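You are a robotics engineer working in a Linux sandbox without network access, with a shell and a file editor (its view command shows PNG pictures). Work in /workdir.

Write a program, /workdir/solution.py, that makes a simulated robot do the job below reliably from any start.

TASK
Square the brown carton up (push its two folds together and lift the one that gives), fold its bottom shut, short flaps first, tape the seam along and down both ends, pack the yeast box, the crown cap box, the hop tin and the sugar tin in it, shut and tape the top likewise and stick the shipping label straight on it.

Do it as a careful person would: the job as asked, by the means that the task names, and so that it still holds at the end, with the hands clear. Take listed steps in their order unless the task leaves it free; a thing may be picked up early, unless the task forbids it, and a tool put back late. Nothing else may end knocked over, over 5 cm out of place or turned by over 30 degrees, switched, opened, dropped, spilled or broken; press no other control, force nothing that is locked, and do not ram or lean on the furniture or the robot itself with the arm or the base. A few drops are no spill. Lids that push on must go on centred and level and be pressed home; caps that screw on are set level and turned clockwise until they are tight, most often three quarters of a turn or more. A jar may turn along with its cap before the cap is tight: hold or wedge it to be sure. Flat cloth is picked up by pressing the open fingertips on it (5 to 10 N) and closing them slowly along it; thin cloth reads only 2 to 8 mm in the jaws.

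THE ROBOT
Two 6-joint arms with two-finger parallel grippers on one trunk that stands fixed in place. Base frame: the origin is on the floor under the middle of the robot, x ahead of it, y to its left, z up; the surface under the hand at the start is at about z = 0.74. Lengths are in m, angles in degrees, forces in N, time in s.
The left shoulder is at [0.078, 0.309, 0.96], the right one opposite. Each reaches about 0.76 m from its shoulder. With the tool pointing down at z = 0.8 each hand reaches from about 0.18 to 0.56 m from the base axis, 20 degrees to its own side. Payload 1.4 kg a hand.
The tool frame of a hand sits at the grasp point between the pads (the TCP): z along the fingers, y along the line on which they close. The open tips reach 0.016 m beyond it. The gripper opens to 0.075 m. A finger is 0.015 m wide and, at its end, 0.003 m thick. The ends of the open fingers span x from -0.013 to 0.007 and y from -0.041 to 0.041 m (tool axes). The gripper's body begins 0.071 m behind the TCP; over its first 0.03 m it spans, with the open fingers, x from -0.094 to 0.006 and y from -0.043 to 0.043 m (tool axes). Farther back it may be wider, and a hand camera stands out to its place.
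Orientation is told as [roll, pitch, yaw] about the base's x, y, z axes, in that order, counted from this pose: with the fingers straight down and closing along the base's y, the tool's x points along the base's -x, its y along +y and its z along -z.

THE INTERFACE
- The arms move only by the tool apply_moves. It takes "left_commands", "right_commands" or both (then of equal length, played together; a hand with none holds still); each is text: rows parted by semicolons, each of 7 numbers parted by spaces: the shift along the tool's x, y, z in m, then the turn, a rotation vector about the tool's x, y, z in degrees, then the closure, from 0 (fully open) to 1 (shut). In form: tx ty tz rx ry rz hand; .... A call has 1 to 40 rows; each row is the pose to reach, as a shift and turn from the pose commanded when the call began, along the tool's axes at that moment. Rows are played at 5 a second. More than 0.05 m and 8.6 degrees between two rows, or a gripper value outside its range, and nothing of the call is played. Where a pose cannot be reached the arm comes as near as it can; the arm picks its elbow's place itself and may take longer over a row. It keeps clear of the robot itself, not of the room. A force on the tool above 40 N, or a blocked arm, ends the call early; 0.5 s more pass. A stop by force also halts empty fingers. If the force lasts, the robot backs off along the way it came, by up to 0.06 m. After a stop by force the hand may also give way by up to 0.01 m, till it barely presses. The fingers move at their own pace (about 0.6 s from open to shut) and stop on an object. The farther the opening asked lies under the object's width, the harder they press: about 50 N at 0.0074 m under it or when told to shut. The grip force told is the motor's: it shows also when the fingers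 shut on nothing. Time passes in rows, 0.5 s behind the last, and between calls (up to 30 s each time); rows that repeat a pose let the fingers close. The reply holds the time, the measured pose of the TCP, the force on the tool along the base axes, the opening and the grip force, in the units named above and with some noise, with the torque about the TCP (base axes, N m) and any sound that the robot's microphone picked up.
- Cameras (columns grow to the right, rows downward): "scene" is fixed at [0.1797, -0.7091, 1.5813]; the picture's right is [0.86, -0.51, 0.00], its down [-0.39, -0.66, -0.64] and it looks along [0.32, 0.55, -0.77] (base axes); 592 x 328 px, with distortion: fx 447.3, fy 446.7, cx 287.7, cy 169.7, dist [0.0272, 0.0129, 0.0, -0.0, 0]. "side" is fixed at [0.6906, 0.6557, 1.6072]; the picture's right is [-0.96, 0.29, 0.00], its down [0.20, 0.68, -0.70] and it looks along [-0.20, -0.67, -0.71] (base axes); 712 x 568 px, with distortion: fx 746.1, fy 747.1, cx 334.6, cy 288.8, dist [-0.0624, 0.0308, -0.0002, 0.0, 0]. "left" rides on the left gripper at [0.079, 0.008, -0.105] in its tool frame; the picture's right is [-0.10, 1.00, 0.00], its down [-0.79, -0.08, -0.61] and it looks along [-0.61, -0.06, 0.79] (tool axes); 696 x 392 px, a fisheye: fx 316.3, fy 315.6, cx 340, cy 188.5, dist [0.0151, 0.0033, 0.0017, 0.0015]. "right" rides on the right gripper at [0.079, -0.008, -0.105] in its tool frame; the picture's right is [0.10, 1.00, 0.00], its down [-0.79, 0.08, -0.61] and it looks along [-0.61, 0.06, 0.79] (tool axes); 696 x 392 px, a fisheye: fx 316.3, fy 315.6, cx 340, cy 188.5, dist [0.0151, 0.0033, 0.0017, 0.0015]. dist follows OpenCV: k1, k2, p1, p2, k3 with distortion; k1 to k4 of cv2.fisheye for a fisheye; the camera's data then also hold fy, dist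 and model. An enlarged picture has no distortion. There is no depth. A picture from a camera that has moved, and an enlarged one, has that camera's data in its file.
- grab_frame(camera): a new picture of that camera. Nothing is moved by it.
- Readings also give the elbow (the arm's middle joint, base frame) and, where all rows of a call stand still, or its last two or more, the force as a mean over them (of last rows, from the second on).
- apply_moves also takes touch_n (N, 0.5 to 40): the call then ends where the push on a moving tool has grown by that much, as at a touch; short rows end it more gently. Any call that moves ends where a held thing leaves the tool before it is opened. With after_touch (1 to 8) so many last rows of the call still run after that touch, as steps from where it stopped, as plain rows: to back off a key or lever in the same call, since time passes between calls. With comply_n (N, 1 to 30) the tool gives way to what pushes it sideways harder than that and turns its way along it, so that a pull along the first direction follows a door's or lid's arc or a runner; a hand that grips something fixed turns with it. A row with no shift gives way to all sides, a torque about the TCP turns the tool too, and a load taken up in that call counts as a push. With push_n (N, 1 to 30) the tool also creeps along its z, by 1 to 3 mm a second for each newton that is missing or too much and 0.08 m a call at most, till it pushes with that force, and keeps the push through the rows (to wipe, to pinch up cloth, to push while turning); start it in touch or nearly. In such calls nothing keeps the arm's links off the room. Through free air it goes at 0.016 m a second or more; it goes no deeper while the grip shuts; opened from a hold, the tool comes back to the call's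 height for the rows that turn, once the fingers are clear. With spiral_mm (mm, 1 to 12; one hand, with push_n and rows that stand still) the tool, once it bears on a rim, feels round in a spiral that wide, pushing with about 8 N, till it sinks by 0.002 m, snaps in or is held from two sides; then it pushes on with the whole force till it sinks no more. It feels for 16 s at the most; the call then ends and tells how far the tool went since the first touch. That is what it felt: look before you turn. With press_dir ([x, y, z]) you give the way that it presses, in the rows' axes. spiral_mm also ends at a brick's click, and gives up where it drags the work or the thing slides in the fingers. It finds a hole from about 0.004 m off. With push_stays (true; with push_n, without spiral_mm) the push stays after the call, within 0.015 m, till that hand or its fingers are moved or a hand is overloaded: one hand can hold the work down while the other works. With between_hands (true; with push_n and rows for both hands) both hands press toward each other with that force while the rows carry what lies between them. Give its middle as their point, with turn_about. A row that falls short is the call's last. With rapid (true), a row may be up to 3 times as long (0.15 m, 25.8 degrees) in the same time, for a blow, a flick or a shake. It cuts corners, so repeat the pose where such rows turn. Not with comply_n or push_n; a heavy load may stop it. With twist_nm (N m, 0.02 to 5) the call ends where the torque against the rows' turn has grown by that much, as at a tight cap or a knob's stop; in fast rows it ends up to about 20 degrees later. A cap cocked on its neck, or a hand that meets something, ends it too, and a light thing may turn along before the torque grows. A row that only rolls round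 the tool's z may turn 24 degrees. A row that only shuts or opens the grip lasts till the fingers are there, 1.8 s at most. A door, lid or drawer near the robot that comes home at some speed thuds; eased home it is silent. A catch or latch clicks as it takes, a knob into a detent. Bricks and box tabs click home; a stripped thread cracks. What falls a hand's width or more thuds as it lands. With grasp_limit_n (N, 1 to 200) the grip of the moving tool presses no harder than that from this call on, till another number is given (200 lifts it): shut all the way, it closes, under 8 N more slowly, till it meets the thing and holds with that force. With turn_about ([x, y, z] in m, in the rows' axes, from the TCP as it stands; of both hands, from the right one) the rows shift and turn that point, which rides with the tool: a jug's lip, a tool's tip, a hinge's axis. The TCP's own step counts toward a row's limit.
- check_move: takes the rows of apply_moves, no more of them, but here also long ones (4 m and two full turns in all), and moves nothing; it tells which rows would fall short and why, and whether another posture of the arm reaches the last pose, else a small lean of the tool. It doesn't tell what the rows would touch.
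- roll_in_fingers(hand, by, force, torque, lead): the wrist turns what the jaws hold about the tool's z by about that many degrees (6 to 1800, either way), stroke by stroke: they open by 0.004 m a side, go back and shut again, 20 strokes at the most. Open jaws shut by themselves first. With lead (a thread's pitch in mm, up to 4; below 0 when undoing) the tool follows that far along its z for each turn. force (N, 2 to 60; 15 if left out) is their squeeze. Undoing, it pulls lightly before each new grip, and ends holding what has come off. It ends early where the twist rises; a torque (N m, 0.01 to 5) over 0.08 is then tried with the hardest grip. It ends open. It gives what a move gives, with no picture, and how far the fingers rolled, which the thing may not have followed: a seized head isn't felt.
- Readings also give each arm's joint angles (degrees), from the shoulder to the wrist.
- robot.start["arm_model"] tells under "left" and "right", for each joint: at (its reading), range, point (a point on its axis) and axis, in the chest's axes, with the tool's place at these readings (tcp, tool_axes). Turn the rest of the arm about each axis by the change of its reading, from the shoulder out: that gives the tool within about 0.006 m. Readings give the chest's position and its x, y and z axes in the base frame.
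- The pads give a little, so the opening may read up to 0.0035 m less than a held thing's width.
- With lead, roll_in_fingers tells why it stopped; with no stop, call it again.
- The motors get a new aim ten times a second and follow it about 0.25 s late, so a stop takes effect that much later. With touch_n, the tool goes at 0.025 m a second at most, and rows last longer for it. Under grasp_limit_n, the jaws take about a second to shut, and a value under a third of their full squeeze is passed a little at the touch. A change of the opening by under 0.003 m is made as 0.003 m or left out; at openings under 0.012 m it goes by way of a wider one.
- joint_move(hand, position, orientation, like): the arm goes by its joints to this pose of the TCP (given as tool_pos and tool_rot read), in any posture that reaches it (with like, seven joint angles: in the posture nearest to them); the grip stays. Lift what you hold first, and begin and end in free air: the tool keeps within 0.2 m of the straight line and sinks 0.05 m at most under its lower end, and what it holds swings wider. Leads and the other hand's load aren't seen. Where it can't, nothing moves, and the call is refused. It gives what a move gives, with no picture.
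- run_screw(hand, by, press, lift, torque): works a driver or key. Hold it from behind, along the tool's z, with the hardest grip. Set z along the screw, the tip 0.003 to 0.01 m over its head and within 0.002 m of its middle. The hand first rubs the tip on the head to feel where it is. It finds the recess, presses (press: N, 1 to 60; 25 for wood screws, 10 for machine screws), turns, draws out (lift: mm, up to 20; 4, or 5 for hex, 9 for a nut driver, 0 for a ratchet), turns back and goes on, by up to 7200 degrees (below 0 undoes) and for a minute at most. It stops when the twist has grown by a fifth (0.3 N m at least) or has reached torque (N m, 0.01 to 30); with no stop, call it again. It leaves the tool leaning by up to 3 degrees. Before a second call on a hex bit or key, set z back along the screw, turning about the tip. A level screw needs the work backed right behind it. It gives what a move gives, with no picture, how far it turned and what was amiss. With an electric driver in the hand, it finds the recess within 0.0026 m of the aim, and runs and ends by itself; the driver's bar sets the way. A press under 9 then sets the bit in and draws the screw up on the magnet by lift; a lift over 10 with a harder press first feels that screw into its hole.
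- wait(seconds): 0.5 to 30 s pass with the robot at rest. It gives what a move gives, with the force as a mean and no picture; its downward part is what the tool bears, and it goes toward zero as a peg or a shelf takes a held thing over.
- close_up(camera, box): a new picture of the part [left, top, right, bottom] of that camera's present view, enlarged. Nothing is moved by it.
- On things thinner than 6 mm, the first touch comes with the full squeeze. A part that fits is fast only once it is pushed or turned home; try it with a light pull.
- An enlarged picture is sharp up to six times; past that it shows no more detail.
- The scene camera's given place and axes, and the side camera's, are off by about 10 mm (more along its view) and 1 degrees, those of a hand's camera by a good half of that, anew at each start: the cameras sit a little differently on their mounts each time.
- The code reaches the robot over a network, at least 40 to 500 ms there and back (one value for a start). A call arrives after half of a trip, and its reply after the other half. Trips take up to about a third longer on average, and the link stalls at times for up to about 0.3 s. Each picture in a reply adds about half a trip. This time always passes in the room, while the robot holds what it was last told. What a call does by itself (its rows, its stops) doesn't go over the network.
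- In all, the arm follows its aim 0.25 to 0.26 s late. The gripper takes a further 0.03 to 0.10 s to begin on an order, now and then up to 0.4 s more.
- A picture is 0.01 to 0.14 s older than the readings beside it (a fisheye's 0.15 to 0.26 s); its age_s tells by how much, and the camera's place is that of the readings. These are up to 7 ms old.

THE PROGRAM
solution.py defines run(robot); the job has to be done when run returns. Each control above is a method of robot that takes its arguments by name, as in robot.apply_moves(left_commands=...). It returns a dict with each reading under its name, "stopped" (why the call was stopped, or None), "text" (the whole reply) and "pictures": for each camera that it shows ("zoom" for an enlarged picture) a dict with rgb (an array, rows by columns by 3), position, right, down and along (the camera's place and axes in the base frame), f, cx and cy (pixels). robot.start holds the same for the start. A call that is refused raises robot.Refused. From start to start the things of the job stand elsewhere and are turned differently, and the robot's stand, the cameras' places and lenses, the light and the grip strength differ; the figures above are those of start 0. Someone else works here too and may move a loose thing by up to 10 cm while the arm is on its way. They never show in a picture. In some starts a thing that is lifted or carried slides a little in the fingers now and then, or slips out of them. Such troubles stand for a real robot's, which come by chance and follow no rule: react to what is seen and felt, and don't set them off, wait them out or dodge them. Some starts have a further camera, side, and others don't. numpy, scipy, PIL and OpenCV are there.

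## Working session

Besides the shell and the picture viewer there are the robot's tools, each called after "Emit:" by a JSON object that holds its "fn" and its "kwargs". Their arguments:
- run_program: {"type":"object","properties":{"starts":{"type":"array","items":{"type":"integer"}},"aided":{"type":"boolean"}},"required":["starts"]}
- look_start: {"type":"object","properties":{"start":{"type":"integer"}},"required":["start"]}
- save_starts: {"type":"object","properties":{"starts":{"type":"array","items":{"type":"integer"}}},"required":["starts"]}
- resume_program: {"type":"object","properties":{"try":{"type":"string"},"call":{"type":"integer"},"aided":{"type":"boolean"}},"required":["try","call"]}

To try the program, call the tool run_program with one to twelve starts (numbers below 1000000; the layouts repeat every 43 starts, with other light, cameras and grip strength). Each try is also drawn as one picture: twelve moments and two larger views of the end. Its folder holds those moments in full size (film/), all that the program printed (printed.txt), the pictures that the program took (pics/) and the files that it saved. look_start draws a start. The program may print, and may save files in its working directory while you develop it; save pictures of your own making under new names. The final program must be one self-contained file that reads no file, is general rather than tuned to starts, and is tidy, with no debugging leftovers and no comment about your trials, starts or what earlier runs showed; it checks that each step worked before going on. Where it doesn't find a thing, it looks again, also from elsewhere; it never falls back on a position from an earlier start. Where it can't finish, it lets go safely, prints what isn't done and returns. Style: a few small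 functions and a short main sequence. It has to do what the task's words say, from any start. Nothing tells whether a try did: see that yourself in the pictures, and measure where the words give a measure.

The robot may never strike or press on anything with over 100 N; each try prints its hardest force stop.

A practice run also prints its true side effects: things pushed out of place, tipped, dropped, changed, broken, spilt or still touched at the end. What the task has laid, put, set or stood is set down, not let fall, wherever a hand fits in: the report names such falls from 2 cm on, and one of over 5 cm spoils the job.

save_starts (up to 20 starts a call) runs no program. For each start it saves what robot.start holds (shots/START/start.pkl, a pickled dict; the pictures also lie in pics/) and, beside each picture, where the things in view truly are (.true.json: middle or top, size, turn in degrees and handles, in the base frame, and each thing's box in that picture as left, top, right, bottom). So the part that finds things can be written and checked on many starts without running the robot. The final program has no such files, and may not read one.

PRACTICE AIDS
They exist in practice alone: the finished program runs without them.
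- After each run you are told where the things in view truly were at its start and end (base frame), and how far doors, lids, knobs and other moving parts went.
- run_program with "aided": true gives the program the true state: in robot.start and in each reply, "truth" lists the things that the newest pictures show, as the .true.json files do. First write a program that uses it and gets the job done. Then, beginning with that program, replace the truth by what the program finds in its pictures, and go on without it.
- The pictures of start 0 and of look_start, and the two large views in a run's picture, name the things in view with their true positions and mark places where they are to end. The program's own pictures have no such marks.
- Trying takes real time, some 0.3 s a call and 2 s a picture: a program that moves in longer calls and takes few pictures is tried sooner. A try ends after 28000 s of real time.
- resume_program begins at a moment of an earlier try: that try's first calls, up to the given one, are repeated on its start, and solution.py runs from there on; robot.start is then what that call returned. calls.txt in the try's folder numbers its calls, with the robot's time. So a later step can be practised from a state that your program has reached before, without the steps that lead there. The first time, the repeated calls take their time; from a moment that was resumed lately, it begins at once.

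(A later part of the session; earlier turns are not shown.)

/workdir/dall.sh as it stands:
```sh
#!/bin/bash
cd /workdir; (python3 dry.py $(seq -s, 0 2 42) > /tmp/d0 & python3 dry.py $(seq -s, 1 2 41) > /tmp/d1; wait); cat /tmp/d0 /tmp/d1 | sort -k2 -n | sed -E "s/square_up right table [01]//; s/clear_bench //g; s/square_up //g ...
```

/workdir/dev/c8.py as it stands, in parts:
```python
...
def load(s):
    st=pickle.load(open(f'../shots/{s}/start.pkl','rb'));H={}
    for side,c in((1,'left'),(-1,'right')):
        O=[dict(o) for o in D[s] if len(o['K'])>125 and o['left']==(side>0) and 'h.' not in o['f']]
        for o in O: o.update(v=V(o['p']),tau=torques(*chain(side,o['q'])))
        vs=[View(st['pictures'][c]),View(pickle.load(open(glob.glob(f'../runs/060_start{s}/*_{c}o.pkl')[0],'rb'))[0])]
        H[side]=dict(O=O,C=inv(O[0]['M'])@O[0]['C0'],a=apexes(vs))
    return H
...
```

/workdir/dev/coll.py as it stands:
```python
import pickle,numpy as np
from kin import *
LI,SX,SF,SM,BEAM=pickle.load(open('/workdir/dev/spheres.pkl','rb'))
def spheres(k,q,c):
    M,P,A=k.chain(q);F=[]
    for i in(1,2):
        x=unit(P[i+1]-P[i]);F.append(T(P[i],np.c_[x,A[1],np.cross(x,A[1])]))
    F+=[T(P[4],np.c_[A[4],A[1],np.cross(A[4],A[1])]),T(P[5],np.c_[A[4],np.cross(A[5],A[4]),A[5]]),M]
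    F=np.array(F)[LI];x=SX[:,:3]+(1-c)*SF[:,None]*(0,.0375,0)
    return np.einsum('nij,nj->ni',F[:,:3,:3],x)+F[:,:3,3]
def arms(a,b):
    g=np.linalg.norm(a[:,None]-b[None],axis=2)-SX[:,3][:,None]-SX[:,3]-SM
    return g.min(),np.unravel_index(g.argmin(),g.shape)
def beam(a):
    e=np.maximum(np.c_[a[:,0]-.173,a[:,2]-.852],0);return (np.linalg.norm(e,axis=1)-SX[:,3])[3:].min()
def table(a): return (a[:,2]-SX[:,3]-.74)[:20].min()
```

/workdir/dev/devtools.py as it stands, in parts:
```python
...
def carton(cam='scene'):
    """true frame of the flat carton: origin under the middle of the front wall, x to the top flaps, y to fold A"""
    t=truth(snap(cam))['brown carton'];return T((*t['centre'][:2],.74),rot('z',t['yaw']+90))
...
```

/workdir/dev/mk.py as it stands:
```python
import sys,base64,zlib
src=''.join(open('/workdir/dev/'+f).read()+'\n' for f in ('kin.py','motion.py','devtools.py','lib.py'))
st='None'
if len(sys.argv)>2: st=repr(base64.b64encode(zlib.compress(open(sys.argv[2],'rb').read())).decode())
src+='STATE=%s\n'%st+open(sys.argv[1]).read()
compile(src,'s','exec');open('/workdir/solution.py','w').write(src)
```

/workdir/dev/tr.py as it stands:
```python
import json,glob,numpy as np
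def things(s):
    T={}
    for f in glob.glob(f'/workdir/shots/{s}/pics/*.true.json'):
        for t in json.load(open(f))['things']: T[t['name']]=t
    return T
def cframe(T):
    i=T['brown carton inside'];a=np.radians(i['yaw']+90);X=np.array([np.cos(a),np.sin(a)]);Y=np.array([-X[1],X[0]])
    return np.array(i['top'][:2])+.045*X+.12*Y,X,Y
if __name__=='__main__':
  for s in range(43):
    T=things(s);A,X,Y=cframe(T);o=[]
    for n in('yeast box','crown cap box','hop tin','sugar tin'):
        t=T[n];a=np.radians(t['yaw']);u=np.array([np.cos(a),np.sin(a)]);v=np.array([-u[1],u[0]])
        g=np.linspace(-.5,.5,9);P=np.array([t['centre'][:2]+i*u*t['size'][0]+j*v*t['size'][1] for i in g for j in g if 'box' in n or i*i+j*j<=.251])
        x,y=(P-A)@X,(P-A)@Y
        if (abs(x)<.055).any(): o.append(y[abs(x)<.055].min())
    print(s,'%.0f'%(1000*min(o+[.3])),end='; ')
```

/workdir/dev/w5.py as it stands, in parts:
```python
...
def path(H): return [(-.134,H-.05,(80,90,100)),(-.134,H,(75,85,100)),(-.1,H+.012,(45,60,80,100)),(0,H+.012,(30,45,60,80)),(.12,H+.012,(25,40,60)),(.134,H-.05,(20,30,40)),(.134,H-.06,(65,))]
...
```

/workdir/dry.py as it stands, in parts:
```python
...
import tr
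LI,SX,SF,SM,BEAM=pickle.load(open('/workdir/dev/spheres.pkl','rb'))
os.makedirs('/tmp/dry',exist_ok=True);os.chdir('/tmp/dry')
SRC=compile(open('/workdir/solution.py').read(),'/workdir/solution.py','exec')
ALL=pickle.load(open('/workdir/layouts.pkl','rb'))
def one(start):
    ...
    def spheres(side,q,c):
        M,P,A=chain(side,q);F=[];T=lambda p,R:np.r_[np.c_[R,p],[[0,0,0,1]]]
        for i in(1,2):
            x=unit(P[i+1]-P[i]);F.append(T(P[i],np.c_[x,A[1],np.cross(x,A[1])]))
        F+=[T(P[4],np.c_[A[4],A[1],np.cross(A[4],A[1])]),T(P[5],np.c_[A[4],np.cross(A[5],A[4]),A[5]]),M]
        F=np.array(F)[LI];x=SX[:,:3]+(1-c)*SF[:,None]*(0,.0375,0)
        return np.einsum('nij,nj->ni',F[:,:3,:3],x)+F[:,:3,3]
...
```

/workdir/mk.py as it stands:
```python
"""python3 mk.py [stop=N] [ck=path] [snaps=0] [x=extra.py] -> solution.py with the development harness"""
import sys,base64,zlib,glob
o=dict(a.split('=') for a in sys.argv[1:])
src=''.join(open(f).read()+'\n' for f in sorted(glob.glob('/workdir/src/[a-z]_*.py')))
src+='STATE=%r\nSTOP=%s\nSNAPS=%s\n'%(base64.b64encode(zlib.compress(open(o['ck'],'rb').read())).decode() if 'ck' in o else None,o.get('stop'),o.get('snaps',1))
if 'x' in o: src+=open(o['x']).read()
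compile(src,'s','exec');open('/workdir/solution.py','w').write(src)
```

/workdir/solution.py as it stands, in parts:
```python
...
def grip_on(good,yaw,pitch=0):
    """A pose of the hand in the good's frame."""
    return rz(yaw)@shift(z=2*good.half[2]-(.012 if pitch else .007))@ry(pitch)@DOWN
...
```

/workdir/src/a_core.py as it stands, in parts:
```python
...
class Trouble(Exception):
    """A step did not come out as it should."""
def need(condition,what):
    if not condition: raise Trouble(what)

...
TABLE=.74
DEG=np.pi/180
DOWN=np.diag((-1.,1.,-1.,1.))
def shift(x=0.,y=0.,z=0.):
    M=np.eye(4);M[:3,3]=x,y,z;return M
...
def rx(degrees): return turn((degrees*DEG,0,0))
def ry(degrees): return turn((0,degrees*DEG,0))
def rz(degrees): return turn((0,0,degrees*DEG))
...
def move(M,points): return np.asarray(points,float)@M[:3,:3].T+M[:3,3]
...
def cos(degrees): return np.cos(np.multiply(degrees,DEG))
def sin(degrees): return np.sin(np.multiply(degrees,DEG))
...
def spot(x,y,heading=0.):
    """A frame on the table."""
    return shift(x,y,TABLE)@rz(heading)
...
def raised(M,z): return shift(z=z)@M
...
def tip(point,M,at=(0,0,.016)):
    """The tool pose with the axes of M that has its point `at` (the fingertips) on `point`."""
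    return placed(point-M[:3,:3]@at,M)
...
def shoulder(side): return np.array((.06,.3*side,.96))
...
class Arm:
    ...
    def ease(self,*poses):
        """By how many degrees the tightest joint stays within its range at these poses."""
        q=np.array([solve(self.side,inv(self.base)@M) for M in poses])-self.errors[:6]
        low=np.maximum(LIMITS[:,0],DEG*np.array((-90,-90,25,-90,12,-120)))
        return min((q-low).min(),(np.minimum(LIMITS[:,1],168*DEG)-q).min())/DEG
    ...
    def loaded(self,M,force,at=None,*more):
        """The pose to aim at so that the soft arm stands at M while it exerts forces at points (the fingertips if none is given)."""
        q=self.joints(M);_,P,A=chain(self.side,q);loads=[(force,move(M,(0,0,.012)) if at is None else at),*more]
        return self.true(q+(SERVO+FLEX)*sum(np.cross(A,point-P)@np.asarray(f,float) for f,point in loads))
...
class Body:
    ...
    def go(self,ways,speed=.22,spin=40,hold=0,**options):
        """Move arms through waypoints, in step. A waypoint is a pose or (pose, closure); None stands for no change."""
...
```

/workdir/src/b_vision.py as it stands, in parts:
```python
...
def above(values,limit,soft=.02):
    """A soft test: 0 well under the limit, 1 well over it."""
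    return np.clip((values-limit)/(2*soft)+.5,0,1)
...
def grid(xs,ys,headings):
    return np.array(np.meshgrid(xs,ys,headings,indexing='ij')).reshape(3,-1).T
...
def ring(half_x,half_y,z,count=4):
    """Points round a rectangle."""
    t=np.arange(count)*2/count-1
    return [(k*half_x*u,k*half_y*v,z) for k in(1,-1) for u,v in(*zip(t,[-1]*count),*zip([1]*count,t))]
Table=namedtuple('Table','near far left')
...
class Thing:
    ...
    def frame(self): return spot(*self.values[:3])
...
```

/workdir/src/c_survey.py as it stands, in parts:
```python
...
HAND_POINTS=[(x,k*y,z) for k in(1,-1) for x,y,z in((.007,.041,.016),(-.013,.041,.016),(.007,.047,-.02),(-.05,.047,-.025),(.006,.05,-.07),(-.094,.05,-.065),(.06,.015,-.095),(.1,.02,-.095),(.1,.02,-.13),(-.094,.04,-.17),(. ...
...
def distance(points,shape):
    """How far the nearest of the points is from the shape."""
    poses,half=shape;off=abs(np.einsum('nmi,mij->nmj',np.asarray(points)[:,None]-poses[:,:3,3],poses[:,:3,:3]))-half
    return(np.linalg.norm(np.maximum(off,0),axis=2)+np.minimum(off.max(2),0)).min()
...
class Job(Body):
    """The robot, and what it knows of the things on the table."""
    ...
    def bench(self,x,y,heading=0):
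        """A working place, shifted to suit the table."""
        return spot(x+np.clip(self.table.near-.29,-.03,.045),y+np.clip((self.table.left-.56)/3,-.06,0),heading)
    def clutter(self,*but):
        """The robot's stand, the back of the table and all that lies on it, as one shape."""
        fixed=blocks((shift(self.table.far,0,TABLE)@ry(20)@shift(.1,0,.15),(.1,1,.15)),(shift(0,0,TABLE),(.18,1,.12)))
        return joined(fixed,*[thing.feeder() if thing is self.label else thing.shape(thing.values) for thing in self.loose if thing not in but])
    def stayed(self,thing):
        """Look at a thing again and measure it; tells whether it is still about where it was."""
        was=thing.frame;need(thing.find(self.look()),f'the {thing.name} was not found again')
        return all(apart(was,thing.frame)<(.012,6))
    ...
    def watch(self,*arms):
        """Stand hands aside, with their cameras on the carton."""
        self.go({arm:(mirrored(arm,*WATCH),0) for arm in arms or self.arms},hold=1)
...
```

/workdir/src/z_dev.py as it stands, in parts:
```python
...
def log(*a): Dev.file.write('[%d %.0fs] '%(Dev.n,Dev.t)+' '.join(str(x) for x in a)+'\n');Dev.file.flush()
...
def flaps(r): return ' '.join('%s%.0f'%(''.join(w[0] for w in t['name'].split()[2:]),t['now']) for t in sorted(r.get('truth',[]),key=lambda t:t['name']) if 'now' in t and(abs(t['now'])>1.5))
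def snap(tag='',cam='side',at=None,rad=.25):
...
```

```bash
cd /workdir/dev && for f in e14 e15 e21 e22 e26 e29 e30 e32 e34 e35; do echo "#### $f"; cat $f.py; done
```

```text
#### e14
def gun(p,phi,psi=0):
    c,s=np.cos(np.radians(phi)),np.sin(np.radians(phi))
    return T(p,rot('z',psi)@np.array([(0,-c,-s),(0,-s,c),(-1,0,0)]).T)
GRIP=T((-.19,.029,-.006),rot('y',-35)@R0)
def run(robot):
    B=begin(robot,STATE);L,R=B.L,B.R;SHOW[:]=['red tape gun']
    G0=T((.499,-.398,.769),rot('z',5))@T((.141,-.046,0),np.eye(3));H=G0@GRIP
    B.go({L:[shifted(L.cmd,(0,.1,.06)),T((.3,.35,1.0),R0)],R:[shifted(R.cmd,(0,-.1,.06)),(T((.56,-.40,.87),rot('y',-37)@R0),0)]},hold=1)
    hzoom(R,at(G0,(-.06,.03,0)),.16)
    B.go({R:[(shifted(H,(0,0,.1)),.2),(shifted(H,(0,0,.03)),.2)]})
    B.go({R:H},v=.08,hold=1);snap('right')
    B.go({R:(None,1)},hold=3)
    B.go({R:shifted(H,(0,0,.12))},v=.08,hold=3);snap('right');snap('side')
    checkpoint('a')
    B.go({R:[gun((.55,-.3,.88),50,70)@GRIP,gun((.56,-.25,.9),65,90)@GRIP]},hold=2);snap('right');zoom('side',(.52,-.25,.97),.17);zoom('scene',(.52,-.25,.97),.2)
    checkpoint('b')
#### e15
GRIP=T((-.19,.029,-.006),rot('y',-35)@R0)
def run(robot):
    B=begin(robot,STATE);L,R=B.L,B.R;SHOW[:]=['red tape gun','brown carton'];HS=((L,-1),(R,1))
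    G=T((.405,-.274,.769),rot('z',58))
    B.go({R:[carrying(R,shifted(G,(0,0,z)),GRIP) for z in(.1,.03)]},hold=2);log((G@GRIP)[:3,3],apart(R.pose,shifted(G,(0,0,.03))@GRIP));snap('right')
    B.go({R:[carrying(R,G,GRIP),G@GRIP]},v=.05,hold=1)
    B.go({R:[(None,.3),(None,.3),shifted(G@GRIP,(0,0,.1)),T((.3,-.25,1.04),rot('y',-25)@R0)]});snap('right')
    turn_box(boxframe()@spin(90),T((.43,.03,.74),rot('z',165)),.255)
    F=square(boxframe()@spin(90),165)
    checkpoint('a')
    def P(h,sg,a,f=0,r=.066):
        c,s=np.cos(np.radians(a)),np.sin(np.radians(a));n=np.array((0,sg*c,s));k=np.clip(a/90,0,1)
        M=F@tip(np.array((.06-(h is R)*.07*np.clip((a-45)/45,0,1),sg*(.087-r*s),.187+r*c))+.006*n,leaning(35,-25*(1-k),180) if h is L else leaning(15,40,180),(0,0,.012))
        return loaded(h,M,-f*F[:3,:3]@n) if f else M
    log([[round(ease(h,[P(h,sg,a)])) for a in(-20,0,45,90)] for h,sg in HS])
    B.go({h:[(P(h,sg,-25,r=.11),1),P(h,sg,-18)] for h,sg in HS})
    for A in((0,10,20),(30,45,60),(75,90)):
        B.go({h:[P(h,sg,a,np.clip(a/4,0,7)) for a in A] for h,sg in HS},v=.06,hold=2);t=truth(snap('side'))
    M=F@tip((.07,0,.189),leaning(35,0,180))
    B.go({L:[(loaded(L,M,(0,0,-9)),.55),loaded(L,M,(0,0,-16))]},v=.03,hold=2);snap('side')
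    B.go({R:[P(R,1,70),P(R,1,45),P(R,1,10,r=.1)]});snap('side');snap('left')
    checkpoint('b')
#### e21
def run(robot):
    B=begin(robot,STATE);L,R=B.L,B.R;SHOW[:]=['brown carton inside','brown carton']
    B.go({L:[shifted(L.cmd,(0,.15,.02))]})
    a=68;push=12;shut={L:.15,R:1}
    P0=square(B.F,0)@T((0,0,.138),np.eye(3));P1=T((.46,.0,.74+.124),rot('y',90))
    def ways(Ps,off=0,f=0):
        return {h:[(loaded(h,P@tip((0,h.side*(.089+off),0),side_grip(h.side,65,a),(0,0,.016)),P[:3,:3]@(0,-h.side*f,0)),shut[h]) for P in Ps] for h in(B.L,B.R)}
    B.go(ways([P0],.07));B.go(ways([P0],.02));B.go(ways([P0]),v=.06);B.go(ways([P0],0,push),v=.06,hold=1)
    Ps=clear([between(P0,P1,t) for t in np.linspace(0,1,7)],np.eye(4),[(x,0,z) for x in(-.124,.124) for z in(-.138,.051)],.015)
    def rel():
        t=truth(snap('side'));w=[np.array(t['brown carton %s wall'%n]['centre']) for n in('back','left','right') if 'brown carton %s wall'%n in t];c=np.array(t['brown carton']['centre'])
        log('  rel front wall to R tip',(c-where(R))*1000,'apart',np.linalg.norm(where(L)-where(R)),w)
    rel();B.go(ways(Ps[:1],0,push),v=.1,hold=1);rel();B.took(robot.wait(seconds=4));rel()
    for P in Ps[1:]: B.go(ways([P],0,push),v=.1,w=25,hold=1);rel()
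    B.go(ways([P1],0,push),v=.05,hold=1);rel()
    B.go(ways([P1]),v=.06);B.go(ways([P1],.05),v=.1);rel()
    checkpoint('a')
#### e22
def run(robot):
    B=begin(robot,STATE);L,R=B.L,B.R;SHOW[:]=['brown carton inside','yeast box','crown cap box','hop tin','sugar tin']
    S=T((.509,.001,.864),rot('y',-90));E=T((.39,.04,.74),rot('z',90));G=tip((.03,-.087,.16),rot('y',22)@R0)
    B.go({R:T((.3,-.33,.97),rot('y',-25)@R0),L:[shifted(L.cmd,(-.1,.03,.06))]})
    B.go({L:[T((.27,.1,1.0),rot('y',-50)@R0),(S@shifted(G,(.025,0,.045)),.3)]},hold=1);snap('side')
    B.go({L:S@G},v=.1,hold=1);B.go({L:(None,1)},hold=2);snap('side')
    C=[(x,y,z) for x in(-.124,.124) for y in(-.089,.089) for z in(0,.189)]
    Ms=clear([between(S@G,E@G,t) for t in np.linspace(0,1,13)],G,C,.02)
    B.go({L:Ms[:7]},v=.12,w=30);snap('side')
    B.go({L:Ms[7:]},v=.12,w=30,hold=1);snap('side')
    B.go({L:E@G},v=.05,hold=1);B.go({L:[(None,.4),(None,.4),E@shifted(G,(.02,0,.06))]})
    B.go({L:T((.36,.3,.99),rot('y',-15)@R0)})
    checkpoint('a');park(L,'hop tin',(.54,.42),-45)
    for n,slot,th,off in(('crown cap box',(.042,.034),5,-.022),('yeast box',(.042,-.034),5,-.022),('hop tin',(-.04,.034),-22,0),('sugar tin',(-.04,-.034),-22,0)):
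        F=square(boxframe()@spin(90),90);pack(L,n,F,slot,th,off)
    checkpoint('b')
#### e26
def run(robot):
    B=begin(robot,STATE);L,R=B.L,B.R;SHOW[:]=[];H=.1055
    F=square(boxlong(.392,.037,89),90)
    jobs=[(h,hinge(F,-90*h.side,-.085,H-.002),F[:3,:3]@leaning(36*h.side,0,180*(h is L)),35) for h in(L,R)]
    B.go({h:shifted(on_flap(Hg,M,-20),(0,h.side*.1,.06)) for h,Hg,M,e in jobs})
    fold(jobs,-20);unfold(jobs,-15);rest(L,R);snap('side')
    checkpoint('a');SHOW[:]=['yeast box','crown cap box','hop tin','sugar tin']
    park(L,'hop tin',(.54,.42),-45)
    for n,slot,th,off,push in(('yeast box',(.045,.034),5,-.022,0),('crown cap box',(.043,-.034),5,-.02,0),('hop tin',(-.035,.034),-15,0,.022),('sugar tin',(-.033,-.034),-15,0,.022)):
        F=square(boxlong(.392,.037,89),90);pack(L,n,F,slot,th,off,push)
    checkpoint('b');SHOW[:]=[]
    F=square(boxlong(.392,.037,89),90)
    jobs=[(h,hinge(F,90+90*h.side,.127,.0995),F[:3,:3]@leaning(32*h.side,0,180*(h is L)),e) for h,e in((L,110),(R,148))]
    fold(jobs,-20);unfold(jobs);rest(L,R);snap('side');boxlong(.392,.037,89)
    checkpoint('c')
#### e29
def run(robot):
    B=begin(robot,STATE);L,R=B.L,B.R;H=.1055;SHOW[:]=['yeast box','crown cap box','hop tin','sugar tin']
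    park(L,'hop tin',(.52,.42),-45)
    for n,y,floor in(('yeast box',.033,.007),('crown cap box',-.033,.007),('hop tin',.033,.037),('sugar tin',-.033,.047)):
        F=square(boxlong(.392,.037,89),90);pack(L,n,F,y,floor)
    checkpoint('a')
    F=square(boxlong(.383,.036,85),90)
    jobs=[(h,hinge(F,90+90*h.side,.122,.0995),lambda a,h=h:F[:3,:3]@leaning(h.side*np.interp(a,(100,150),(32,22)),0,180*(h is L)),152) for h in(L,R)]
    fold(jobs,-16,4.5);B.took(robot.wait(seconds=8));unfold(jobs,45);rest(L,R);snap('side');SHOW[:]=[]
    F=square(boxlong(.383,.036,85),90)
    turn_box(F,T((.44,.03,.74),rot('z',167)),.168,.002,.098);rest(L,R)
    F=square(boxlong(.43,.03,165),165);snap('side')
    checkpoint('b')
    jobs=[(L,hinge(F,90,.087,H-.002,.05),lambda a:F[:3,:3]@leaning(30,-25,180),90),(R,hinge(F,-90,.087,H-.002,0),lambda a:F[:3,:3]@leaning(15,38,180),90)]
    fold(jobs,-30,7);B.took(robot.wait(seconds=8));zoom('side',at(F,(0,0,.1)),.2);unfold(jobs,20);rest(L,R);snap('side');boxlong(.43,.03,165)
    checkpoint('c')
#### e30
def run(robot):
    B=begin(robot,STATE);L,R=B.L,B.R;H=.1055;SHOW[:]=[]
    F=square(boxlong(.415,.028,164),165)
    jobs=[(L,hinge(F,90,.087,H-.002,0),lambda a:F[:3,:3]@leaning(20,-32,180),86),(R,hinge(F,-90,.087,H-.002,0),lambda a:F[:3,:3]@leaning(15,35,180),86)]
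    log([[round(ease(h,[on_flap(Hg,M(a),a)])) for a in(-40,0,90)] for h,Hg,M,e in jobs])
    fold(jobs,-22,7);B.took(robot.wait(seconds=8));unfold(jobs,20);rest(L,R);snap('side')
    G=gunframe(.291,-.371,62);take_gun(G)
    F=square(boxlong(.415,.028,164),165)
    tape(F,H,G);lay_gun(G);rest(R)
    F=square(boxlong(.415,.028,164),165)
    B.go({L:[(F@tip((.14,-.03,H+.06),leaning(30,-10,180)),0)]},hold=1);snap('left');rest(L);snap('side')
    checkpoint('c')
#### e32
def run(robot):
    B=begin(robot,STATE);L,R=B.L,B.R;H=.1055;SHOW[:]=[];F=square(boxlong(.435,.02,165),165)
    def gun(s,z,phi,fs=0,fz=0): return carrying(R,F@gunpose(s,z,phi),GRIPB,F[:3,:3]@(fs,0,fz))
    tell(F);B.go({R:gun(-.15,H-.06,85)},v=.05)
    B.go({R:gun(-.125,H-.06,85)},v=.05,hold=1);s=tell(F)[0,3]
    for i,f in enumerate((2,3,4,5,6,8)):
        B.go({R:gun(s,H-.06+.004*i,85,f,0)},v=.06,hold=2);tell(F)
    for z in(-.03,-.02,-.01,0):
        B.go({R:gun(s,H+z,85,8,0)},v=.05,hold=1);tell(F)
    B.go({R:[gun(s,H,83),gun(s-.005,H+.02,80)]},v=.08,hold=1);tell(F)
    B.go({R:[gun(-.115,H+.02,80),gun(-.115,H,80)]},v=.08,hold=1);z=tell(F)[2,3]
    for i,f in enumerate((2,3,4,5,6,8)):
        B.go({R:gun(-.11+.01*i,z,80,1,-f)},v=.06,hold=2);tell(F)
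    P=tip((.0,-.068,H),leaning(8,-18,180))
    B.go({L:[L.pose,shifted(L.pose,(-.01,.01,.02))]},v=.08);B.go({L:(F@shifted(P,(.06,-.02,.03)),1)})
    B.go({L:[F@shifted(P,(0,0,.02)),F@P,loaded(L,F@P,(0,0,-14))]},v=.1,hold=1);tell(F)
    B.go({R:[gun(.03,z,55,1,-8),gun(.11,z,40,1,-8)]},v=.06,hold=1);tell(F)
    checkpoint('a',F=F)
    B.go({R:[gun(.115,z,38),gun(.15,z+.003,35),gun(.15,z-.025,35)]},v=.08,hold=1);tell(F)
    B.go({R:gun(.125,z-.025,35)},v=.05,hold=1);s=tell(F)[0,3]
    for i,f in enumerate((3,5,7,9)):
        B.go({R:gun(s,z-.03-.008*i,35,-f,0),L:loaded(L,F@P,F[:3,:3]@(max(0,f-4),0,-18))},v=.06,hold=2);tell(F)
    B.go({R:gun(s,z-.07,35,-9,0)},v=.04,hold=2);tell(F)
    for phi in(44,52,60):
        B.go({R:gun(s,z-.07,phi,-8,-1)},v=.04,hold=2);tell(F)
    B.go({R:[gun(.145,z-.07,55),gun(.18,H+.04,55)],L:loaded(L,F@P,(0,0,-15))},v=.1);tell(F)
    B.go({R:[carrying(R,F@T((0,.16,0),np.eye(3))@gunpose(.1,H+.06,55),GRIPB)]});tell(F)
    B.go({L:[L.pose,shifted(L.pose,(0,.02,.05))]})
    B.go({L:[(F@tip((.14,-.03,H+.06),leaning(30,-10,180)),0)]},hold=1);snap('left');rest(L)
    G=gunframe0=T((.291,-.371,.769),rot('z',62))@T((.141,-.046,0),np.eye(3))
    B.go({R:carrying(R,T((.42,-.22,.95),between(G,F@gunpose(0,0,55),.5)[:3,:3]),GRIPB)});lay_gun(G);rest(R)
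    checkpoint('b',F=F)
    o=[tip((x,-.05,.86),rot('z',a)@rot('y',-l)@rot('z',y)@R0) for x in(.64,) for a in(0,30,60) for l in(20,30,40) for y in(-110,-90,90,110)]
    M=max([M for M in o if ease(R,[M])>4],key=lambda M:at(M,CAM['right'][0])[0]);log(ease(R,[M]),at(M,CAM['right'][0]))
    B.go({R:[(shifted(M,(-.1,-.1,.1)),0),M]},hold=1);snap('right')
#### e34
def run(robot):
    B=begin(robot,STATE);L,R=B.L,B.R;SHOW[:]=['shipping label','label feeder'];H=.1055
    Lb=T((.665,-.28,.815),rot('z',0));G=tip((-.04,0,0),flat(28,90))
    def look(c,cam='side'): zoom(cam,c,.11);log(*extra(B.last))
    B.go({R:[(Lb@shifted(G,(-.1,0,.08)),.55),Lb@shifted(G,(-.04,0,.0))]},hold=1);snap('right')
    B.go({R:Lb@G},v=.05,hold=1);look(at(Lb,(-.03,0,0)))
    B.go({R:(None,1)},hold=3);look(at(Lb,(-.03,0,0)))
    B.go({R:Lb@shifted(G,(-.02,0,.012))},v=.03,hold=1);look(at(Lb,(-.03,0,0)))
    B.go({R:Lb@shifted(G,(-.06,0,.06))},v=.05,hold=1);look(at(Lb,(-.06,0,.04)));snap('right')
    F=square(boxlong(.435,.02,165),165);D=F@T((0,-.044,H),rot('z',180))
    B.go({R:[Lb@shifted(G,(-.1,.05,.14)),D@shifted(G,(0,0,.10))]},hold=1);look(at(D,(0,0,.07)));snap('right')
    checkpoint('a',F=F)
#### e35
def run(robot):
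    B=begin(robot,STATE);L,R=B.L,B.R;SHOW[:]=['shipping label'];H=.1055;F=B.F
    def look(cam='side'): zoom(cam,at(D,(0,0,.02)),.11);log(at(np.linalg.inv(D),where(R)),*extra(B.last))
    D=F@T((0,-.044,H),rot('z',180));P=lambda x,z:D@tip((x,0,z),flat(28,90))
    B.go({L:T((.35,.45,.98),rot('y',-20)@R0)})
    B.go({R:P(-.02,.08)},hold=1);look()
    B.go({R:P(-.02,.05)},v=.04,hold=1);look()
    B.go({R:[P(-.03,.035),P(-.038,.012)]},v=.04,hold=1);look()
    B.go({R:P(-.038,-.005)},v=.04,hold=2);look()
    B.go({R:[P(-.038,.012),(P(-.038,.016),.85)]},v=.04,hold=3);look()
    B.go({R:P(-.07,.025)},v=.03,hold=1);look()
    B.go({R:P(-.09,.07)},v=.08,hold=1);look()
    Q=lambda x,z,f=0:loaded(R,D@tip((x,0,z),rot('z',55)@rot('y',-10)@R0),(0,0,-f))
    B.go({R:[(Q(.02,.06),1),Q(.02,.02)]});B.go({R:[Q(.02,0),Q(.02,0,8)]},v=.05,hold=2);look()
    B.go({R:[Q(.02,0),Q(.02,.02),Q(-.04,.03),Q(-.04,0),Q(-.04,0,8)]},v=.08,hold=2);look()
    B.go({R:[Q(-.04,0),Q(-.04,.06)]});rest(R);look()
    checkpoint('a')
```

```bash
cd /workdir && python3 -c "
import pickle,numpy as np
np.set_printoptions(precision=2,suppress=True,linewidth=200)
A=pickle.load(open('layouts.pkl','rb'))
for s in range(43):
    W=A[s];print(s,np.array(W['edges']),*['%s(%.2f %.2f %.0f)'%(k[:2],*W[k]) for k in('yeast box','crown cap box','hop tin','sugar tin','flat','label')])
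"; python3 mk.py; ./dall.sh
```

```text
0 [0.2  0.67 0.37] ye(0.40 0.10 109) cr(0.37 0.23 2) ho(0.51 0.08 -151) su(0.54 0.18 166) fl(0.45 -0.22 15) la(0.68 -0.42 19)
1 [0.25 0.72 0.52] ye(0.42 0.32 61) cr(0.32 0.37 13) ho(0.55 0.25 65) su(0.54 0.36 -50) fl(0.47 -0.11 -12) la(0.68 -0.27 -23)
2 [0.2  0.67 0.52] ye(0.49 0.39 126) cr(0.53 0.27 29) ho(0.26 0.24 68) su(0.36 0.36 -146) fl(0.48 -0.00 -9) la(0.60 -0.32 -34)
3 [0.15 0.62 0.57] ye(0.23 0.30 98) cr(0.29 0.45 -67) ho(0.45 0.28 141) su(0.55 0.20 -51) fl(0.33 -0.01 0) la(0.52 -0.28 0)
4 [0.25 0.72 0.47] ye(0.35 0.22 94) cr(0.49 0.20 -67) ho(0.62 0.16 2) su(0.40 0.35 -2) fl(0.46 -0.17 22) la(0.67 -0.39 -23)
5 [0.3  0.77 0.47] ye(0.64 0.35 -146) cr(0.47 0.29 67) ho(0.67 0.06 -66) su(0.64 0.21 87) fl(0.48 -0.11 0) la(0.67 -0.38 0)
6 [0.3  0.77 0.57] ye(0.44 0.27 177) cr(0.63 0.47 -12) ho(0.53 0.37 61) su(0.66 0.28 105) fl(0.45 0.01 -5) la(0.80 -0.19 -21)
7 [0.2  0.67 0.52] ye(0.44 0.23 130) cr(0.27 0.26 101) ho(0.49 0.32 -80) su(0.59 0.20 114) fl(0.46 -0.07 -7) la(0.68 -0.34 35)
8 [0.15 0.62 0.52] ye(0.35 0.23 36) cr(0.24 0.37 145) ho(0.59 0.04 -139) su(0.47 0.24 -167) fl(0.38 -0.06 0) la(0.56 -0.33 0)
9 [0.3  0.77 0.52] ye(0.37 0.40 63) cr(0.50 0.33 -133) ho(0.57 0.19 170) su(0.46 0.43 -166) fl(0.45 -0.08 -10) la(0.71 -0.30 -1)
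10 [0.2  0.67 0.47] ye(0.27 0.33 -57) cr(0.54 0.34 -121) ho(0.43 0.18 177) su(0.56 0.13 -15) fl(0.37 -0.12 -9) la(0.64 -0.32 -5)
11 [0.25 0.72 0.47] ye(0.28 0.18 89) cr(0.40 0.37 118) ho(0.58 0.27 73) su(0.41 0.16 106) fl(0.43 -0.11 0) la(0.61 -0.38 0)
12 [0.3  0.77 0.57] ye(0.38 0.30 -171) cr(0.39 0.47 -155) ho(0.68 0.28 -85) su(0.57 0.29 86) fl(0.48 -0.01 0) la(0.67 -0.28 0)
13 [0.15 0.62 0.42] ye(0.36 0.24 -73) cr(0.25 0.28 23) ho(0.51 0.18 43) su(0.54 0.02 125) fl(0.34 -0.06 6) la(0.55 -0.45 3)
14 [0.3  0.77 0.52] ye(0.42 0.22 -9) cr(0.51 0.42 -130) ho(0.57 0.28 57) su(0.38 0.29 2) fl(0.47 -0.07 31) la(0.72 -0.35 30)
15 [0.25 0.72 0.52] ye(0.37 0.21 -38) cr(0.48 0.20 -63) ho(0.47 0.34 -127) su(0.46 0.44 143) fl(0.47 -0.08 0) la(0.65 -0.33 -30)
16 [0.25 0.72 0.47] ye(0.57 0.24 166) cr(0.30 0.38 92) ho(0.61 0.06 116) su(0.43 0.36 22) fl(0.41 0.01 21) la(0.64 -0.38 -10)
17 [0.25 0.72 0.47] ye(0.34 0.17 38) cr(0.44 0.33 108) ho(0.34 0.30 -53) su(0.55 0.27 16) fl(0.50 -0.07 -3) la(0.69 -0.40 27)
18 [0.2  0.67 0.42] ye(0.26 0.29 87) cr(0.60 0.29 -174) ho(0.56 0.13 170) su(0.37 0.16 48) fl(0.37 -0.16 12) la(0.68 -0.42 20)
19 [0.25 0.72 0.42] ye(0.50 0.29 128) cr(0.31 0.15 -167) ho(0.58 0.18 -32) su(0.43 0.14 139) fl(0.45 -0.16 -14) la(0.65 -0.44 19)
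20 [0.3  0.77 0.52] ye(0.43 0.23 27) cr(0.39 0.38 149) ho(0.67 0.16 -53) su(0.54 0.26 -154) fl(0.47 -0.07 11) la(0.72 -0.36 37)
21 [0.2  0.67 0.37] ye(0.27 0.14 -76) cr(0.26 0.26 -56) ho(0.40 0.13 43) su(0.55 0.00 102) fl(0.35 -0.14 6) la(0.66 -0.46 -12)
22 [0.2  0.67 0.52] ye(0.56 0.31 76) cr(0.58 0.18 -73) ho(0.38 0.20 -26) su(0.23 0.28 95) fl(0.38 -0.06 0) la(0.56 -0.33 0)
23 [0.25 0.72 0.52] ye(0.58 0.19 4) cr(0.45 0.43 -103) ho(0.39 0.28 148) su(0.48 0.23 -162) fl(0.39 -0.05 -12) la(0.65 -0.36 16)
24 [0.25 0.72 0.37] ye(0.30 0.17 -28) cr(0.42 0.10 -24) ho(0.52 0.09 -61) su(0.52 0.17 2) fl(0.44 -0.20 -9) la(0.65 -0.48 -8)
25 [0.15 0.62 0.42] ye(0.41 0.31 -126) cr(0.40 0.17 -21) ho(0.26 0.19 39) su(0.57 0.09 118) fl(0.42 -0.21 -7) la(0.61 -0.43 -25)
26 [0.25 0.72 0.52] ye(0.46 0.46 -6) cr(0.41 0.32 -165) ho(0.36 0.14 152) su(0.46 0.19 73) fl(0.41 -0.12 6) la(0.67 -0.25 -20)
27 [0.3  0.77 0.42] ye(0.40 0.10 -21) cr(0.39 0.24 -158) ho(0.67 0.01 14) su(0.52 0.26 95) fl(0.48 -0.16 0) la(0.67 -0.43 0)
28 [0.35 0.82 0.42] ye(0.72 0.02 -97) cr(0.43 0.31 45) ho(0.46 0.12 -89) su(0.57 0.27 26) fl(0.48 -0.17 -10) la(0.67 -0.38 -22)
29 [0.25 0.72 0.52] ye(0.55 0.40 19) cr(0.34 0.41 -52) ho(0.45 0.24 -149) su(0.59 0.18 -178) fl(0.44 -0.08 -34) la(0.68 -0.27 20)
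30 [0.15 0.62 0.52] ye(0.23 0.42 140) cr(0.30 0.31 -178) ho(0.40 0.21 136) su(0.47 0.36 -52) fl(0.33 -0.06 0) la(0.52 -0.33 0)
31 [0.25 0.72 0.47] ye(0.58 0.19 -99) cr(0.43 0.36 57) ho(0.42 0.20 -126) su(0.59 0.06 105) fl(0.44 -0.12 21) la(0.73 -0.32 -16)
32 [0.2  0.67 0.47] ye(0.44 0.31 -57) cr(0.30 0.43 -23) ho(0.56 0.09 115) su(0.52 0.18 -61) fl(0.36 -0.06 20) la(0.64 -0.25 -27)
33 [0.2  0.67 0.52] ye(0.43 0.40 -25) cr(0.38 0.24 -179) ho(0.56 0.25 -133) su(0.57 0.35 172) fl(0.37 -0.07 0) la(0.60 -0.27 -31)
34 [0.2  0.67 0.52] ye(0.32 0.26 60) cr(0.44 0.42 -38) ho(0.58 -0.01 139) su(0.47 0.27 151) fl(0.42 -0.01 2) la(0.66 -0.25 -21)
35 [0.3  0.77 0.42] ye(0.55 0.32 87) cr(0.36 0.33 66) ho(0.68 0.01 -61) su(0.48 0.21 -100) fl(0.52 -0.10 7) la(0.68 -0.35 -12)
36 [0.25 0.72 0.37] ye(0.34 0.07 82) cr(0.50 -0.01 68) ho(0.63 -0.08 76) su(0.49 0.22 14) fl(0.40 -0.30 6) la(0.61 -0.48 0)
37 [0.25 0.72 0.57] ye(0.30 0.26 -35) cr(0.37 0.42 -47) ho(0.65 0.15 8) su(0.49 0.45 -37) fl(0.48 0.09 -5) la(0.73 -0.25 38)
38 [0.2  0.67 0.52] ye(0.32 0.43 -161) cr(0.24 0.27 10) ho(0.57 0.21 140) su(0.42 0.33 -135) fl(0.38 -0.06 0) la(0.56 -0.33 0)
39 [0.2  0.67 0.37] ye(0.58 0.26 -57) cr(0.34 0.31 -25) ho(0.28 0.19 132) su(0.60 0.02 -179) fl(0.41 -0.06 3) la(0.66 -0.27 22)
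40 [0.2  0.67 0.47] ye(0.27 0.24 22) cr(0.53 0.36 162) ho(0.52 0.24 -47) su(0.39 0.20 17) fl(0.44 -0.07 12) la(0.64 -0.37 28)
41 [0.2  0.67 0.42] ye(0.26 0.14 -170) cr(0.45 0.15 13) ho(0.58 0.00 -12) su(0.35 0.22 -66) fl(0.38 -0.16 0) la(0.56 -0.43 0)
42 [0.25 0.72 0.37] ye(0.43 0.11 161) cr(0.31 0.17 -39) ho(0.61 -0.15 -78) su(0.56 0.09 133) fl(0.37 -0.18 -7) la(0.69 -0.41 21)
3: rake yeast box 1| left beam -49| left limit -31;5: rake yeast box 1;7: left beam 6;16: rake yeast box 1;17: rake yeast box 1| left beam -49;22: left beam -3;23: rake yeast box 1;24: left beam 9;27: rake hop tin 1;28: rake yeast box 1| left table 1;29: rake yeast box 1;30: rake yeast box 1| left beam -49;31: rake yeast box 1;34: left beam 4;35: rake hop tin 1;36: rake hop tin 1;38: left beam -6;39: rake yeast box 1;40: rake yeast box 1| left beam -49| left clamp -4| left limit -27;41: rake yeast box 1| left beam -49;42: rake hop tin 1;
```

```bash
cd /workdir && cat > /tmp/t1.py <<'E'
import sys;sys.path.insert(0,'/workdir')
from off import *
A=pickle.load(open('/workdir/layouts.pkl','rb'))
LI,SX,SF,SM,BEAM=pickle.load(open('/workdir/dev/spheres.pkl','rb'))
print(BEAM);print(np.c_[LI,SX,SF][LI==4].round(3))
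class R: start=pickle.load(open('/workdir/shots/3/start.pkl','rb'))
for s in(3,17,30,40,41):
    W=A[s];job=Job(R);job.table=Table(*np.subtract(W['edges'],.01));job.carton.values=np.r_[W['flat'],2,0,0,0,0]
    for t in job.loose[1:]: t.values=np.array(W[t.name.replace('tape ','')],float)
    g=job.goods[0];C=job.clutter(g);print(s,g.values)
    for yaw in(0,180):
        o=[]
        for p in(-45,-30,-15,0,15,30):
            M=g.frame@grip_on(g,yaw,p);P=move(M,HAND_POINTS);d=[distance(P,(C[0][i:i+1],C[1][i:i+1])) for i in range(len(C[0]))]
            o.append('%d:e%d d%d(%d) t%d'%(p,job.left.ease(M,raised(M,.07)),min(d)*1000,np.argmin(d),(P[2:,2].min()-TABLE)*1000))
        print('  ',yaw,*o)
E
python3 /tmp/t1.py
```

```text
[ 0.173  0.852 -0.46 ]
[[ 4.    -0.06  -0.005 -0.137  0.031  0.   ]
 [ 4.    -0.048  0.001 -0.106  0.018  0.   ]
 [ 4.    -0.088 -0.036 -0.067  0.015  0.   ]
 [ 4.    -0.089  0.034 -0.072  0.017  0.   ]
 [ 4.    -0.006 -0.038 -0.069  0.012  0.   ]
 [ 4.    -0.019  0.033 -0.081  0.014  0.   ]
 [ 4.     0.087  0.001 -0.109  0.012  0.   ]
 [ 4.     0.033 -0.001 -0.109  0.004  0.   ]
 [ 4.    -0.017  0.008  0.01   0.01   1.   ]
 [ 4.    -0.004  0.002 -0.021  0.011  1.   ]
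 [ 4.    -0.004  0.011 -0.047  0.014  1.   ]
 [ 4.    -0.05   0.032 -0.043  0.013  1.   ]
 [ 4.    -0.072  0.016 -0.059  0.011  1.   ]
 [ 4.     0.004  0.001  0.016  0.01  -1.   ]
 [ 4.    -0.011 -0.017 -0.014  0.015 -1.   ]
 [ 4.     0.    -0.018 -0.042  0.01  -1.   ]
 [ 4.    -0.044 -0.015 -0.056  0.009 -1.   ]
 [ 4.    -0.081 -0.014 -0.062  0.015 -1.   ]]
3 [ 0.226  0.296 98.   ]
   0 -45:e-16 d-3(1) t1 -30:e1 d-4(1) t0 -15:e9 d-13(1) t0 0:e8 d-16(1) t7 15:e10 d-18(1) t0 30:e17 d-19(1) t-2
   180 -45:e0 d-10(1) t1 -30:e9 d-9(1) t0 -15:e7 d-6(1) t0 0:e11 d-4(1) t7 15:e17 d-1(1) t0 30:e26 d0(1) t-2
17 [ 0.342  0.17  38.   ]
   0 -45:e31 d2(4) t1 -30:e35 d6(4) t0 -15:e41 d5(7) t0 0:e42 d3(7) t7 15:e34 d1(4) t0 30:e22 d5(4) t-2
   180 -45:e-21 d4(22) t1 -30:e-10 d8(4) t0 -15:e0 d5(4) t0 0:e8 d3(4) t7 15:e16 d1(4) t0 30:e23 d3(7) t-2
30 [  0.233   0.424 140.   ]
   0 -45:e-15 d-14(22) t1 -30:e0 d0(1) t0 -15:e12 d-14(1) t0 0:e17 d-31(1) t7 15:e18 d-61(1) t0 30:e21 d-66(1) t-2
   180 -45:e14 d-80(1) t1 -30:e17 d-62(1) t0 -15:e18 d-36(1) t0 0:e22 d-2(1) t7 15:e29 d15(1) t0 30:e37 d-12(22) t-2
40 [ 0.268  0.241 22.   ]
   0 -45:e-2 d-70(1) t1 -30:e5 d-43(1) t0 -15:e16 d-31(1) t0 0:e28 d-2(1) t7 15:e37 d20(31) t0 30:e24 d12(31) t-2
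   180 -45:e-42 d36(34) t1 -30:e-34 d23(1) t0 -15:e-25 d0(1) t0 0:e-15 d-17(1) t7 15:e-5 d-30(1) t0 30:e-1 d-36(1) t-2
41 [   0.264    0.137 -170.   ]
   0 -45:e-34 d0(22) t1 -30:e-24 d16(22) t0 -15:e-14 d2(1) t0 0:e-5 d-17(1) t7 15:e3 d-30(1) t0 30:e11 d-36(1) t-2
   180 -45:e12 d-79(1) t1 -30:e18 d-51(1) t0 -15:e27 d-36(1) t0 0:e38 d-2(1) t7 15:e35 d18(1) t0 30:e22 d0(30) t-2
```

```bash
cd /workdir && cat > src/d_goods.py <<'E'
'## The goods'
'# Where each good goes in the carton: across the seam, and up. The tins stand on the boxes, clear of the short flaps.'
SLOTS={'yeast box':(.033,.007),'crown cap box':(-.033,.007),'hop tin':(.033,.037),'sugar tin':(-.033,.047)}
UPRIGHT_GRIP=[(0,0)]
ANY_GRIP=[(pitch,roll) for pitch in(0,-15,15,-30,30,-45) for roll in(0,-10,10,-20,20)]
def over(arm,M,z=.88):
    """The way to a pose, up over the things on the table and down again."""
    now=arm.aim;return [raised(now,max(0,z-now[2,3])),raised(M,max(0,z-M[2,3])),M]
def roominess(arm,clutter,M,lift=.07):
    """How comfortably an open hand can come down to M: over 0 if its joints and the things round it allow that."""
    ease=arm.ease(M,raised(M,lift))-1;points=move(M,HAND_POINTS)
    return ease/1000 if ease<0 else min(ease/1000,.012,distance(points,clutter)-.001,3*(points[:,2].min()-TABLE))
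def grip_on(good,yaw,pitch=0,roll=0):
    """A pose of the hand in the good's frame."""
    return tip((0,0,2*good.half[2]-.021+.04*abs(sin(roll))/2),rz(yaw)@ry(pitch)@rx(roll)@DOWN,(-.003,0,.016))
def best_grip(job,good,leans):
    """The angles of the most comfortable grip on a good; None if there is none."""
    clutter=job.clutter(good);grips=[(yaw,*lean) for yaw in range(0,360,15 if good.tin else 180) for lean in leans]
    room={grip:roominess(job.left,clutter,good.frame@grip_on(good,*grip)) for grip in grips}
    return max((grip for grip in grips if room[grip]>0),key=lambda grip:room[grip]-(abs(grip[1])+4*abs(grip[2]))/6000,default=None)
def rake(job,good):
    """Draw a good that is out of reach nearer: one finger's pad lies on its top, the other finger hangs before it."""
    arm=job.left;clutter=job.clutter(good);height=2*good.half[2];x,y=np.subtract(good.half[:2],.009)
    def way(degrees): return np.array((cos(degrees),sin(degrees),0))
    rim=move(good.frame,[x*way(a)+(0,0,height) for a in range(0,360,10)] if good.tin else ring(x,y,height,1))
    top=min(rim,key=lambda point:np.linalg.norm(point-shoulder(1)));back=shoulder(1)-top;bearing=np.arctan2(back[1],back[0])/DEG
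    need(np.linalg.norm(back)>.5,f'there is no way to grip the {good.name}');gap=height-.004
    pads=[tip(top,rz(bearing)@ry(lean)@rz(90*k)@DOWN,(-.003,k*gap/2,.016)) for lean in(45,50,55,60) for k in(1,-1)]
    M=max(pads,key=lambda M:min(8,arm.ease(M,raised(M,.03))))
    pull=max((.12*way(bearing+aside) for aside in(0,-25,25,-50,50)),key=lambda d:min(.05,distance([top+t*d-(0,0,height) for t in(.5,1)],clutter)))
    job.go({arm:[(pose,1-gap/.075) for pose in over(arm,raised(M,.03))]},hold=1)
    if not job.stayed(good): return
    job.go({arm:[M,*[arm.loaded(shift(*t*pull)@M,(0,0,-3)) for t in(0,.5,1)]]},speed=.05);snap('raked',at=top+pull,rad=.12)
    job.go({arm:raised(arm.pose,.08)},hold=1);good.values[:2]+=pull[:2];job.stayed(good)
def take(job,good,leans):
    """Grip a good with the left hand, drawing it nearer first if need be; gives the hand's pose in its frame."""
    arm=job.left
    for _ in range(6):
        angles=best_grip(job,good,leans);log('grip',good.name,angles)
        if angles is None: rake(job,good);continue
        grip=grip_on(good,*angles);job.go({arm:[(M,0) for M in over(arm,good.frame@raised(grip,.07))]},hold=1)
        if not job.stayed(good): continue
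        job.go({arm:good.frame@grip},speed=.1,hold=1)
        if abs(job.grip(arm,20)-2*good.half[1])<.006: return tip(grip[:3,3],grip_on(good,*angles[:2]),(0,0,0))
        job.go({arm:[(None,0),None,raised(arm.aim,.07)]},grasp_limit_n=200)
    raise Trouble(f'the {good.name} could not be gripped')
def in_store(job,good,place):
    """Whether a good at that place is clear of the work on the carton, and well on the table."""
    x,y,_=move(spot(*place),ring(*good.half[:2],0,1) if not good.tin else ring(.023,.023,0,1)).T
    return job.bench(0,.26)[1,3]<y.min() and y.max()<job.table.left-.005 and x.min()>job.table.near+.005
def store(job,good):
    """Set a good aside, where the left hand can later take it from straight above."""
    arm=job.left;grip=take(job,good,ANY_GRIP);clutter=job.clutter(good)
    def suits(place):
        roomy=in_store(job,good,place) and distance(move(spot(*place),ring(*good.half[:2],.005)),clutter)>.026
        return roomy and min(roominess(arm,clutter,spot(*place)@G) for G in(grip,grip_on(good,0)))>.004
    places=grid(np.arange(max(.28,job.table.near+.035),.6,.015),job.table.left-np.arange(.035,.3,.015),np.arange(0,360,30))
    place=next(filter(suits,sorted(places,key=lambda p:p[0]-1.5*p[1])),None)
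    need(place is not None,f'there is no room for the {good.name}');M=spot(*place)@grip
    job.go({arm:over(arm,raised(M,.02),TABLE+.085)});job.go({arm:M},speed=.08,hold=1);need(arm.gap>.03,f'the {good.name} slipped')
    job.go({arm:[(None,0),None,raised(M,.07)]},hold=1,grasp_limit_n=200);good.values=place;job.stayed(good)
def clear_bench(job):
    """Set aside the goods that lie in the way or far off; on a narrow table, set all of them close together."""
    job.watch(job.right);narrow=(job.table.left-job.bench(0,.26)[1,3])*(.6-job.table.near)<.06
    for good in sorted(job.goods,key=lambda good:np.linalg.norm(good.values[:2]-shoulder(1)[:2])):
        if narrow or not in_store(job,good,good.values) or best_grip(job,good,UPRIGHT_GRIP) is None: store(job,good)
E
sed -i "s/(shift(0,0,TABLE),(.18,1,.12))/(shift(0,0,TABLE),(.178,1,.117))/" src/c_survey.py
python3 mk.py; time ./dall.sh
```

```text
3: left beam -9| right gun -9;7: left beam 7;28: rake yeast box 1;42: rake hop tin 1;
real	0m32.851s
user	1m2.721s
sys	0m0.213s
```

```bash
cd /workdir && python3 dry.py 3 v; grep -E "grip|STEP" /tmp/dry/log.txt; for s in 27 31 35 36; do python3 dry.py $s v; grep -E "\] grip" /tmp/dry/log.txt; done
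```

```text
start 3: 111 calls 172 s 
   clear_bench left beam -9 #32 1
   clear_bench store yeast 38,50,150 #40
   clear_bench store hop t 49,49,0 #52
   clear_bench store sugar 28,34,120 #64
   square_up right table 0 #83 1
   square_up right gun -9 #83 1 (9, 6)
[0 0s] STEP 0 survey
[26 25s] STEP 1 clear_bench
[27 26s] grip yeast box (180, 0, -10)
[39 39s] grip hop tin (105, 0, 0)
[51 59s] grip sugar tin (135, 0, 0)
[64 78s] STEP 2 square_up
start 27: 111 calls 170 s 
   clear_bench store crown 32,36,90 #40
   clear_bench store yeast 43,37,0 #52
   clear_bench store hop t 32,25,0 #64
   square_up right table 0 #83 1
[27 26s] grip crown cap box (180, 0, 0)
[39 42s] grip yeast box (0, 0, 0)
[51 57s] grip hop tin (315, -45, 0)
start 31: 111 calls 173 s 
   clear_bench store hop t 28,42,0 #40
   clear_bench store yeast 35,39,60 #52
   clear_bench store sugar 28,30,90 #64
   square_up right table 0 #83 1
[27 26s] grip hop tin (15, 0, 0)
[39 41s] grip yeast box (0, 0, 10)
[51 59s] grip sugar tin (195, -30, 0)
start 35: 99 calls 152 s 
   clear_bench store sugar 46,37,0 #40
   clear_bench store hop t 44,28,0 #52
   square_up right table 0 #71 1
[27 26s] grip sugar tin (0, 0, 0)
[39 41s] grip hop tin (30, -45, 0)
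start 36: 123 calls 185 s 
   clear_bench store yeast 28,31,90 #40
   clear_bench store sugar 37,32,0 #52
   clear_bench store crown 47,32,0 #64
   clear_bench store hop t 35,23,60 #76
   square_up right table 0 #95 2
[27 26s] grip yeast box (180, 0, 0)
[39 38s] grip sugar tin (0, 0, 0)
[51 54s] grip crown cap box (0, 0, -10)
[63 69s] grip hop tin (210, -45, 20)
```

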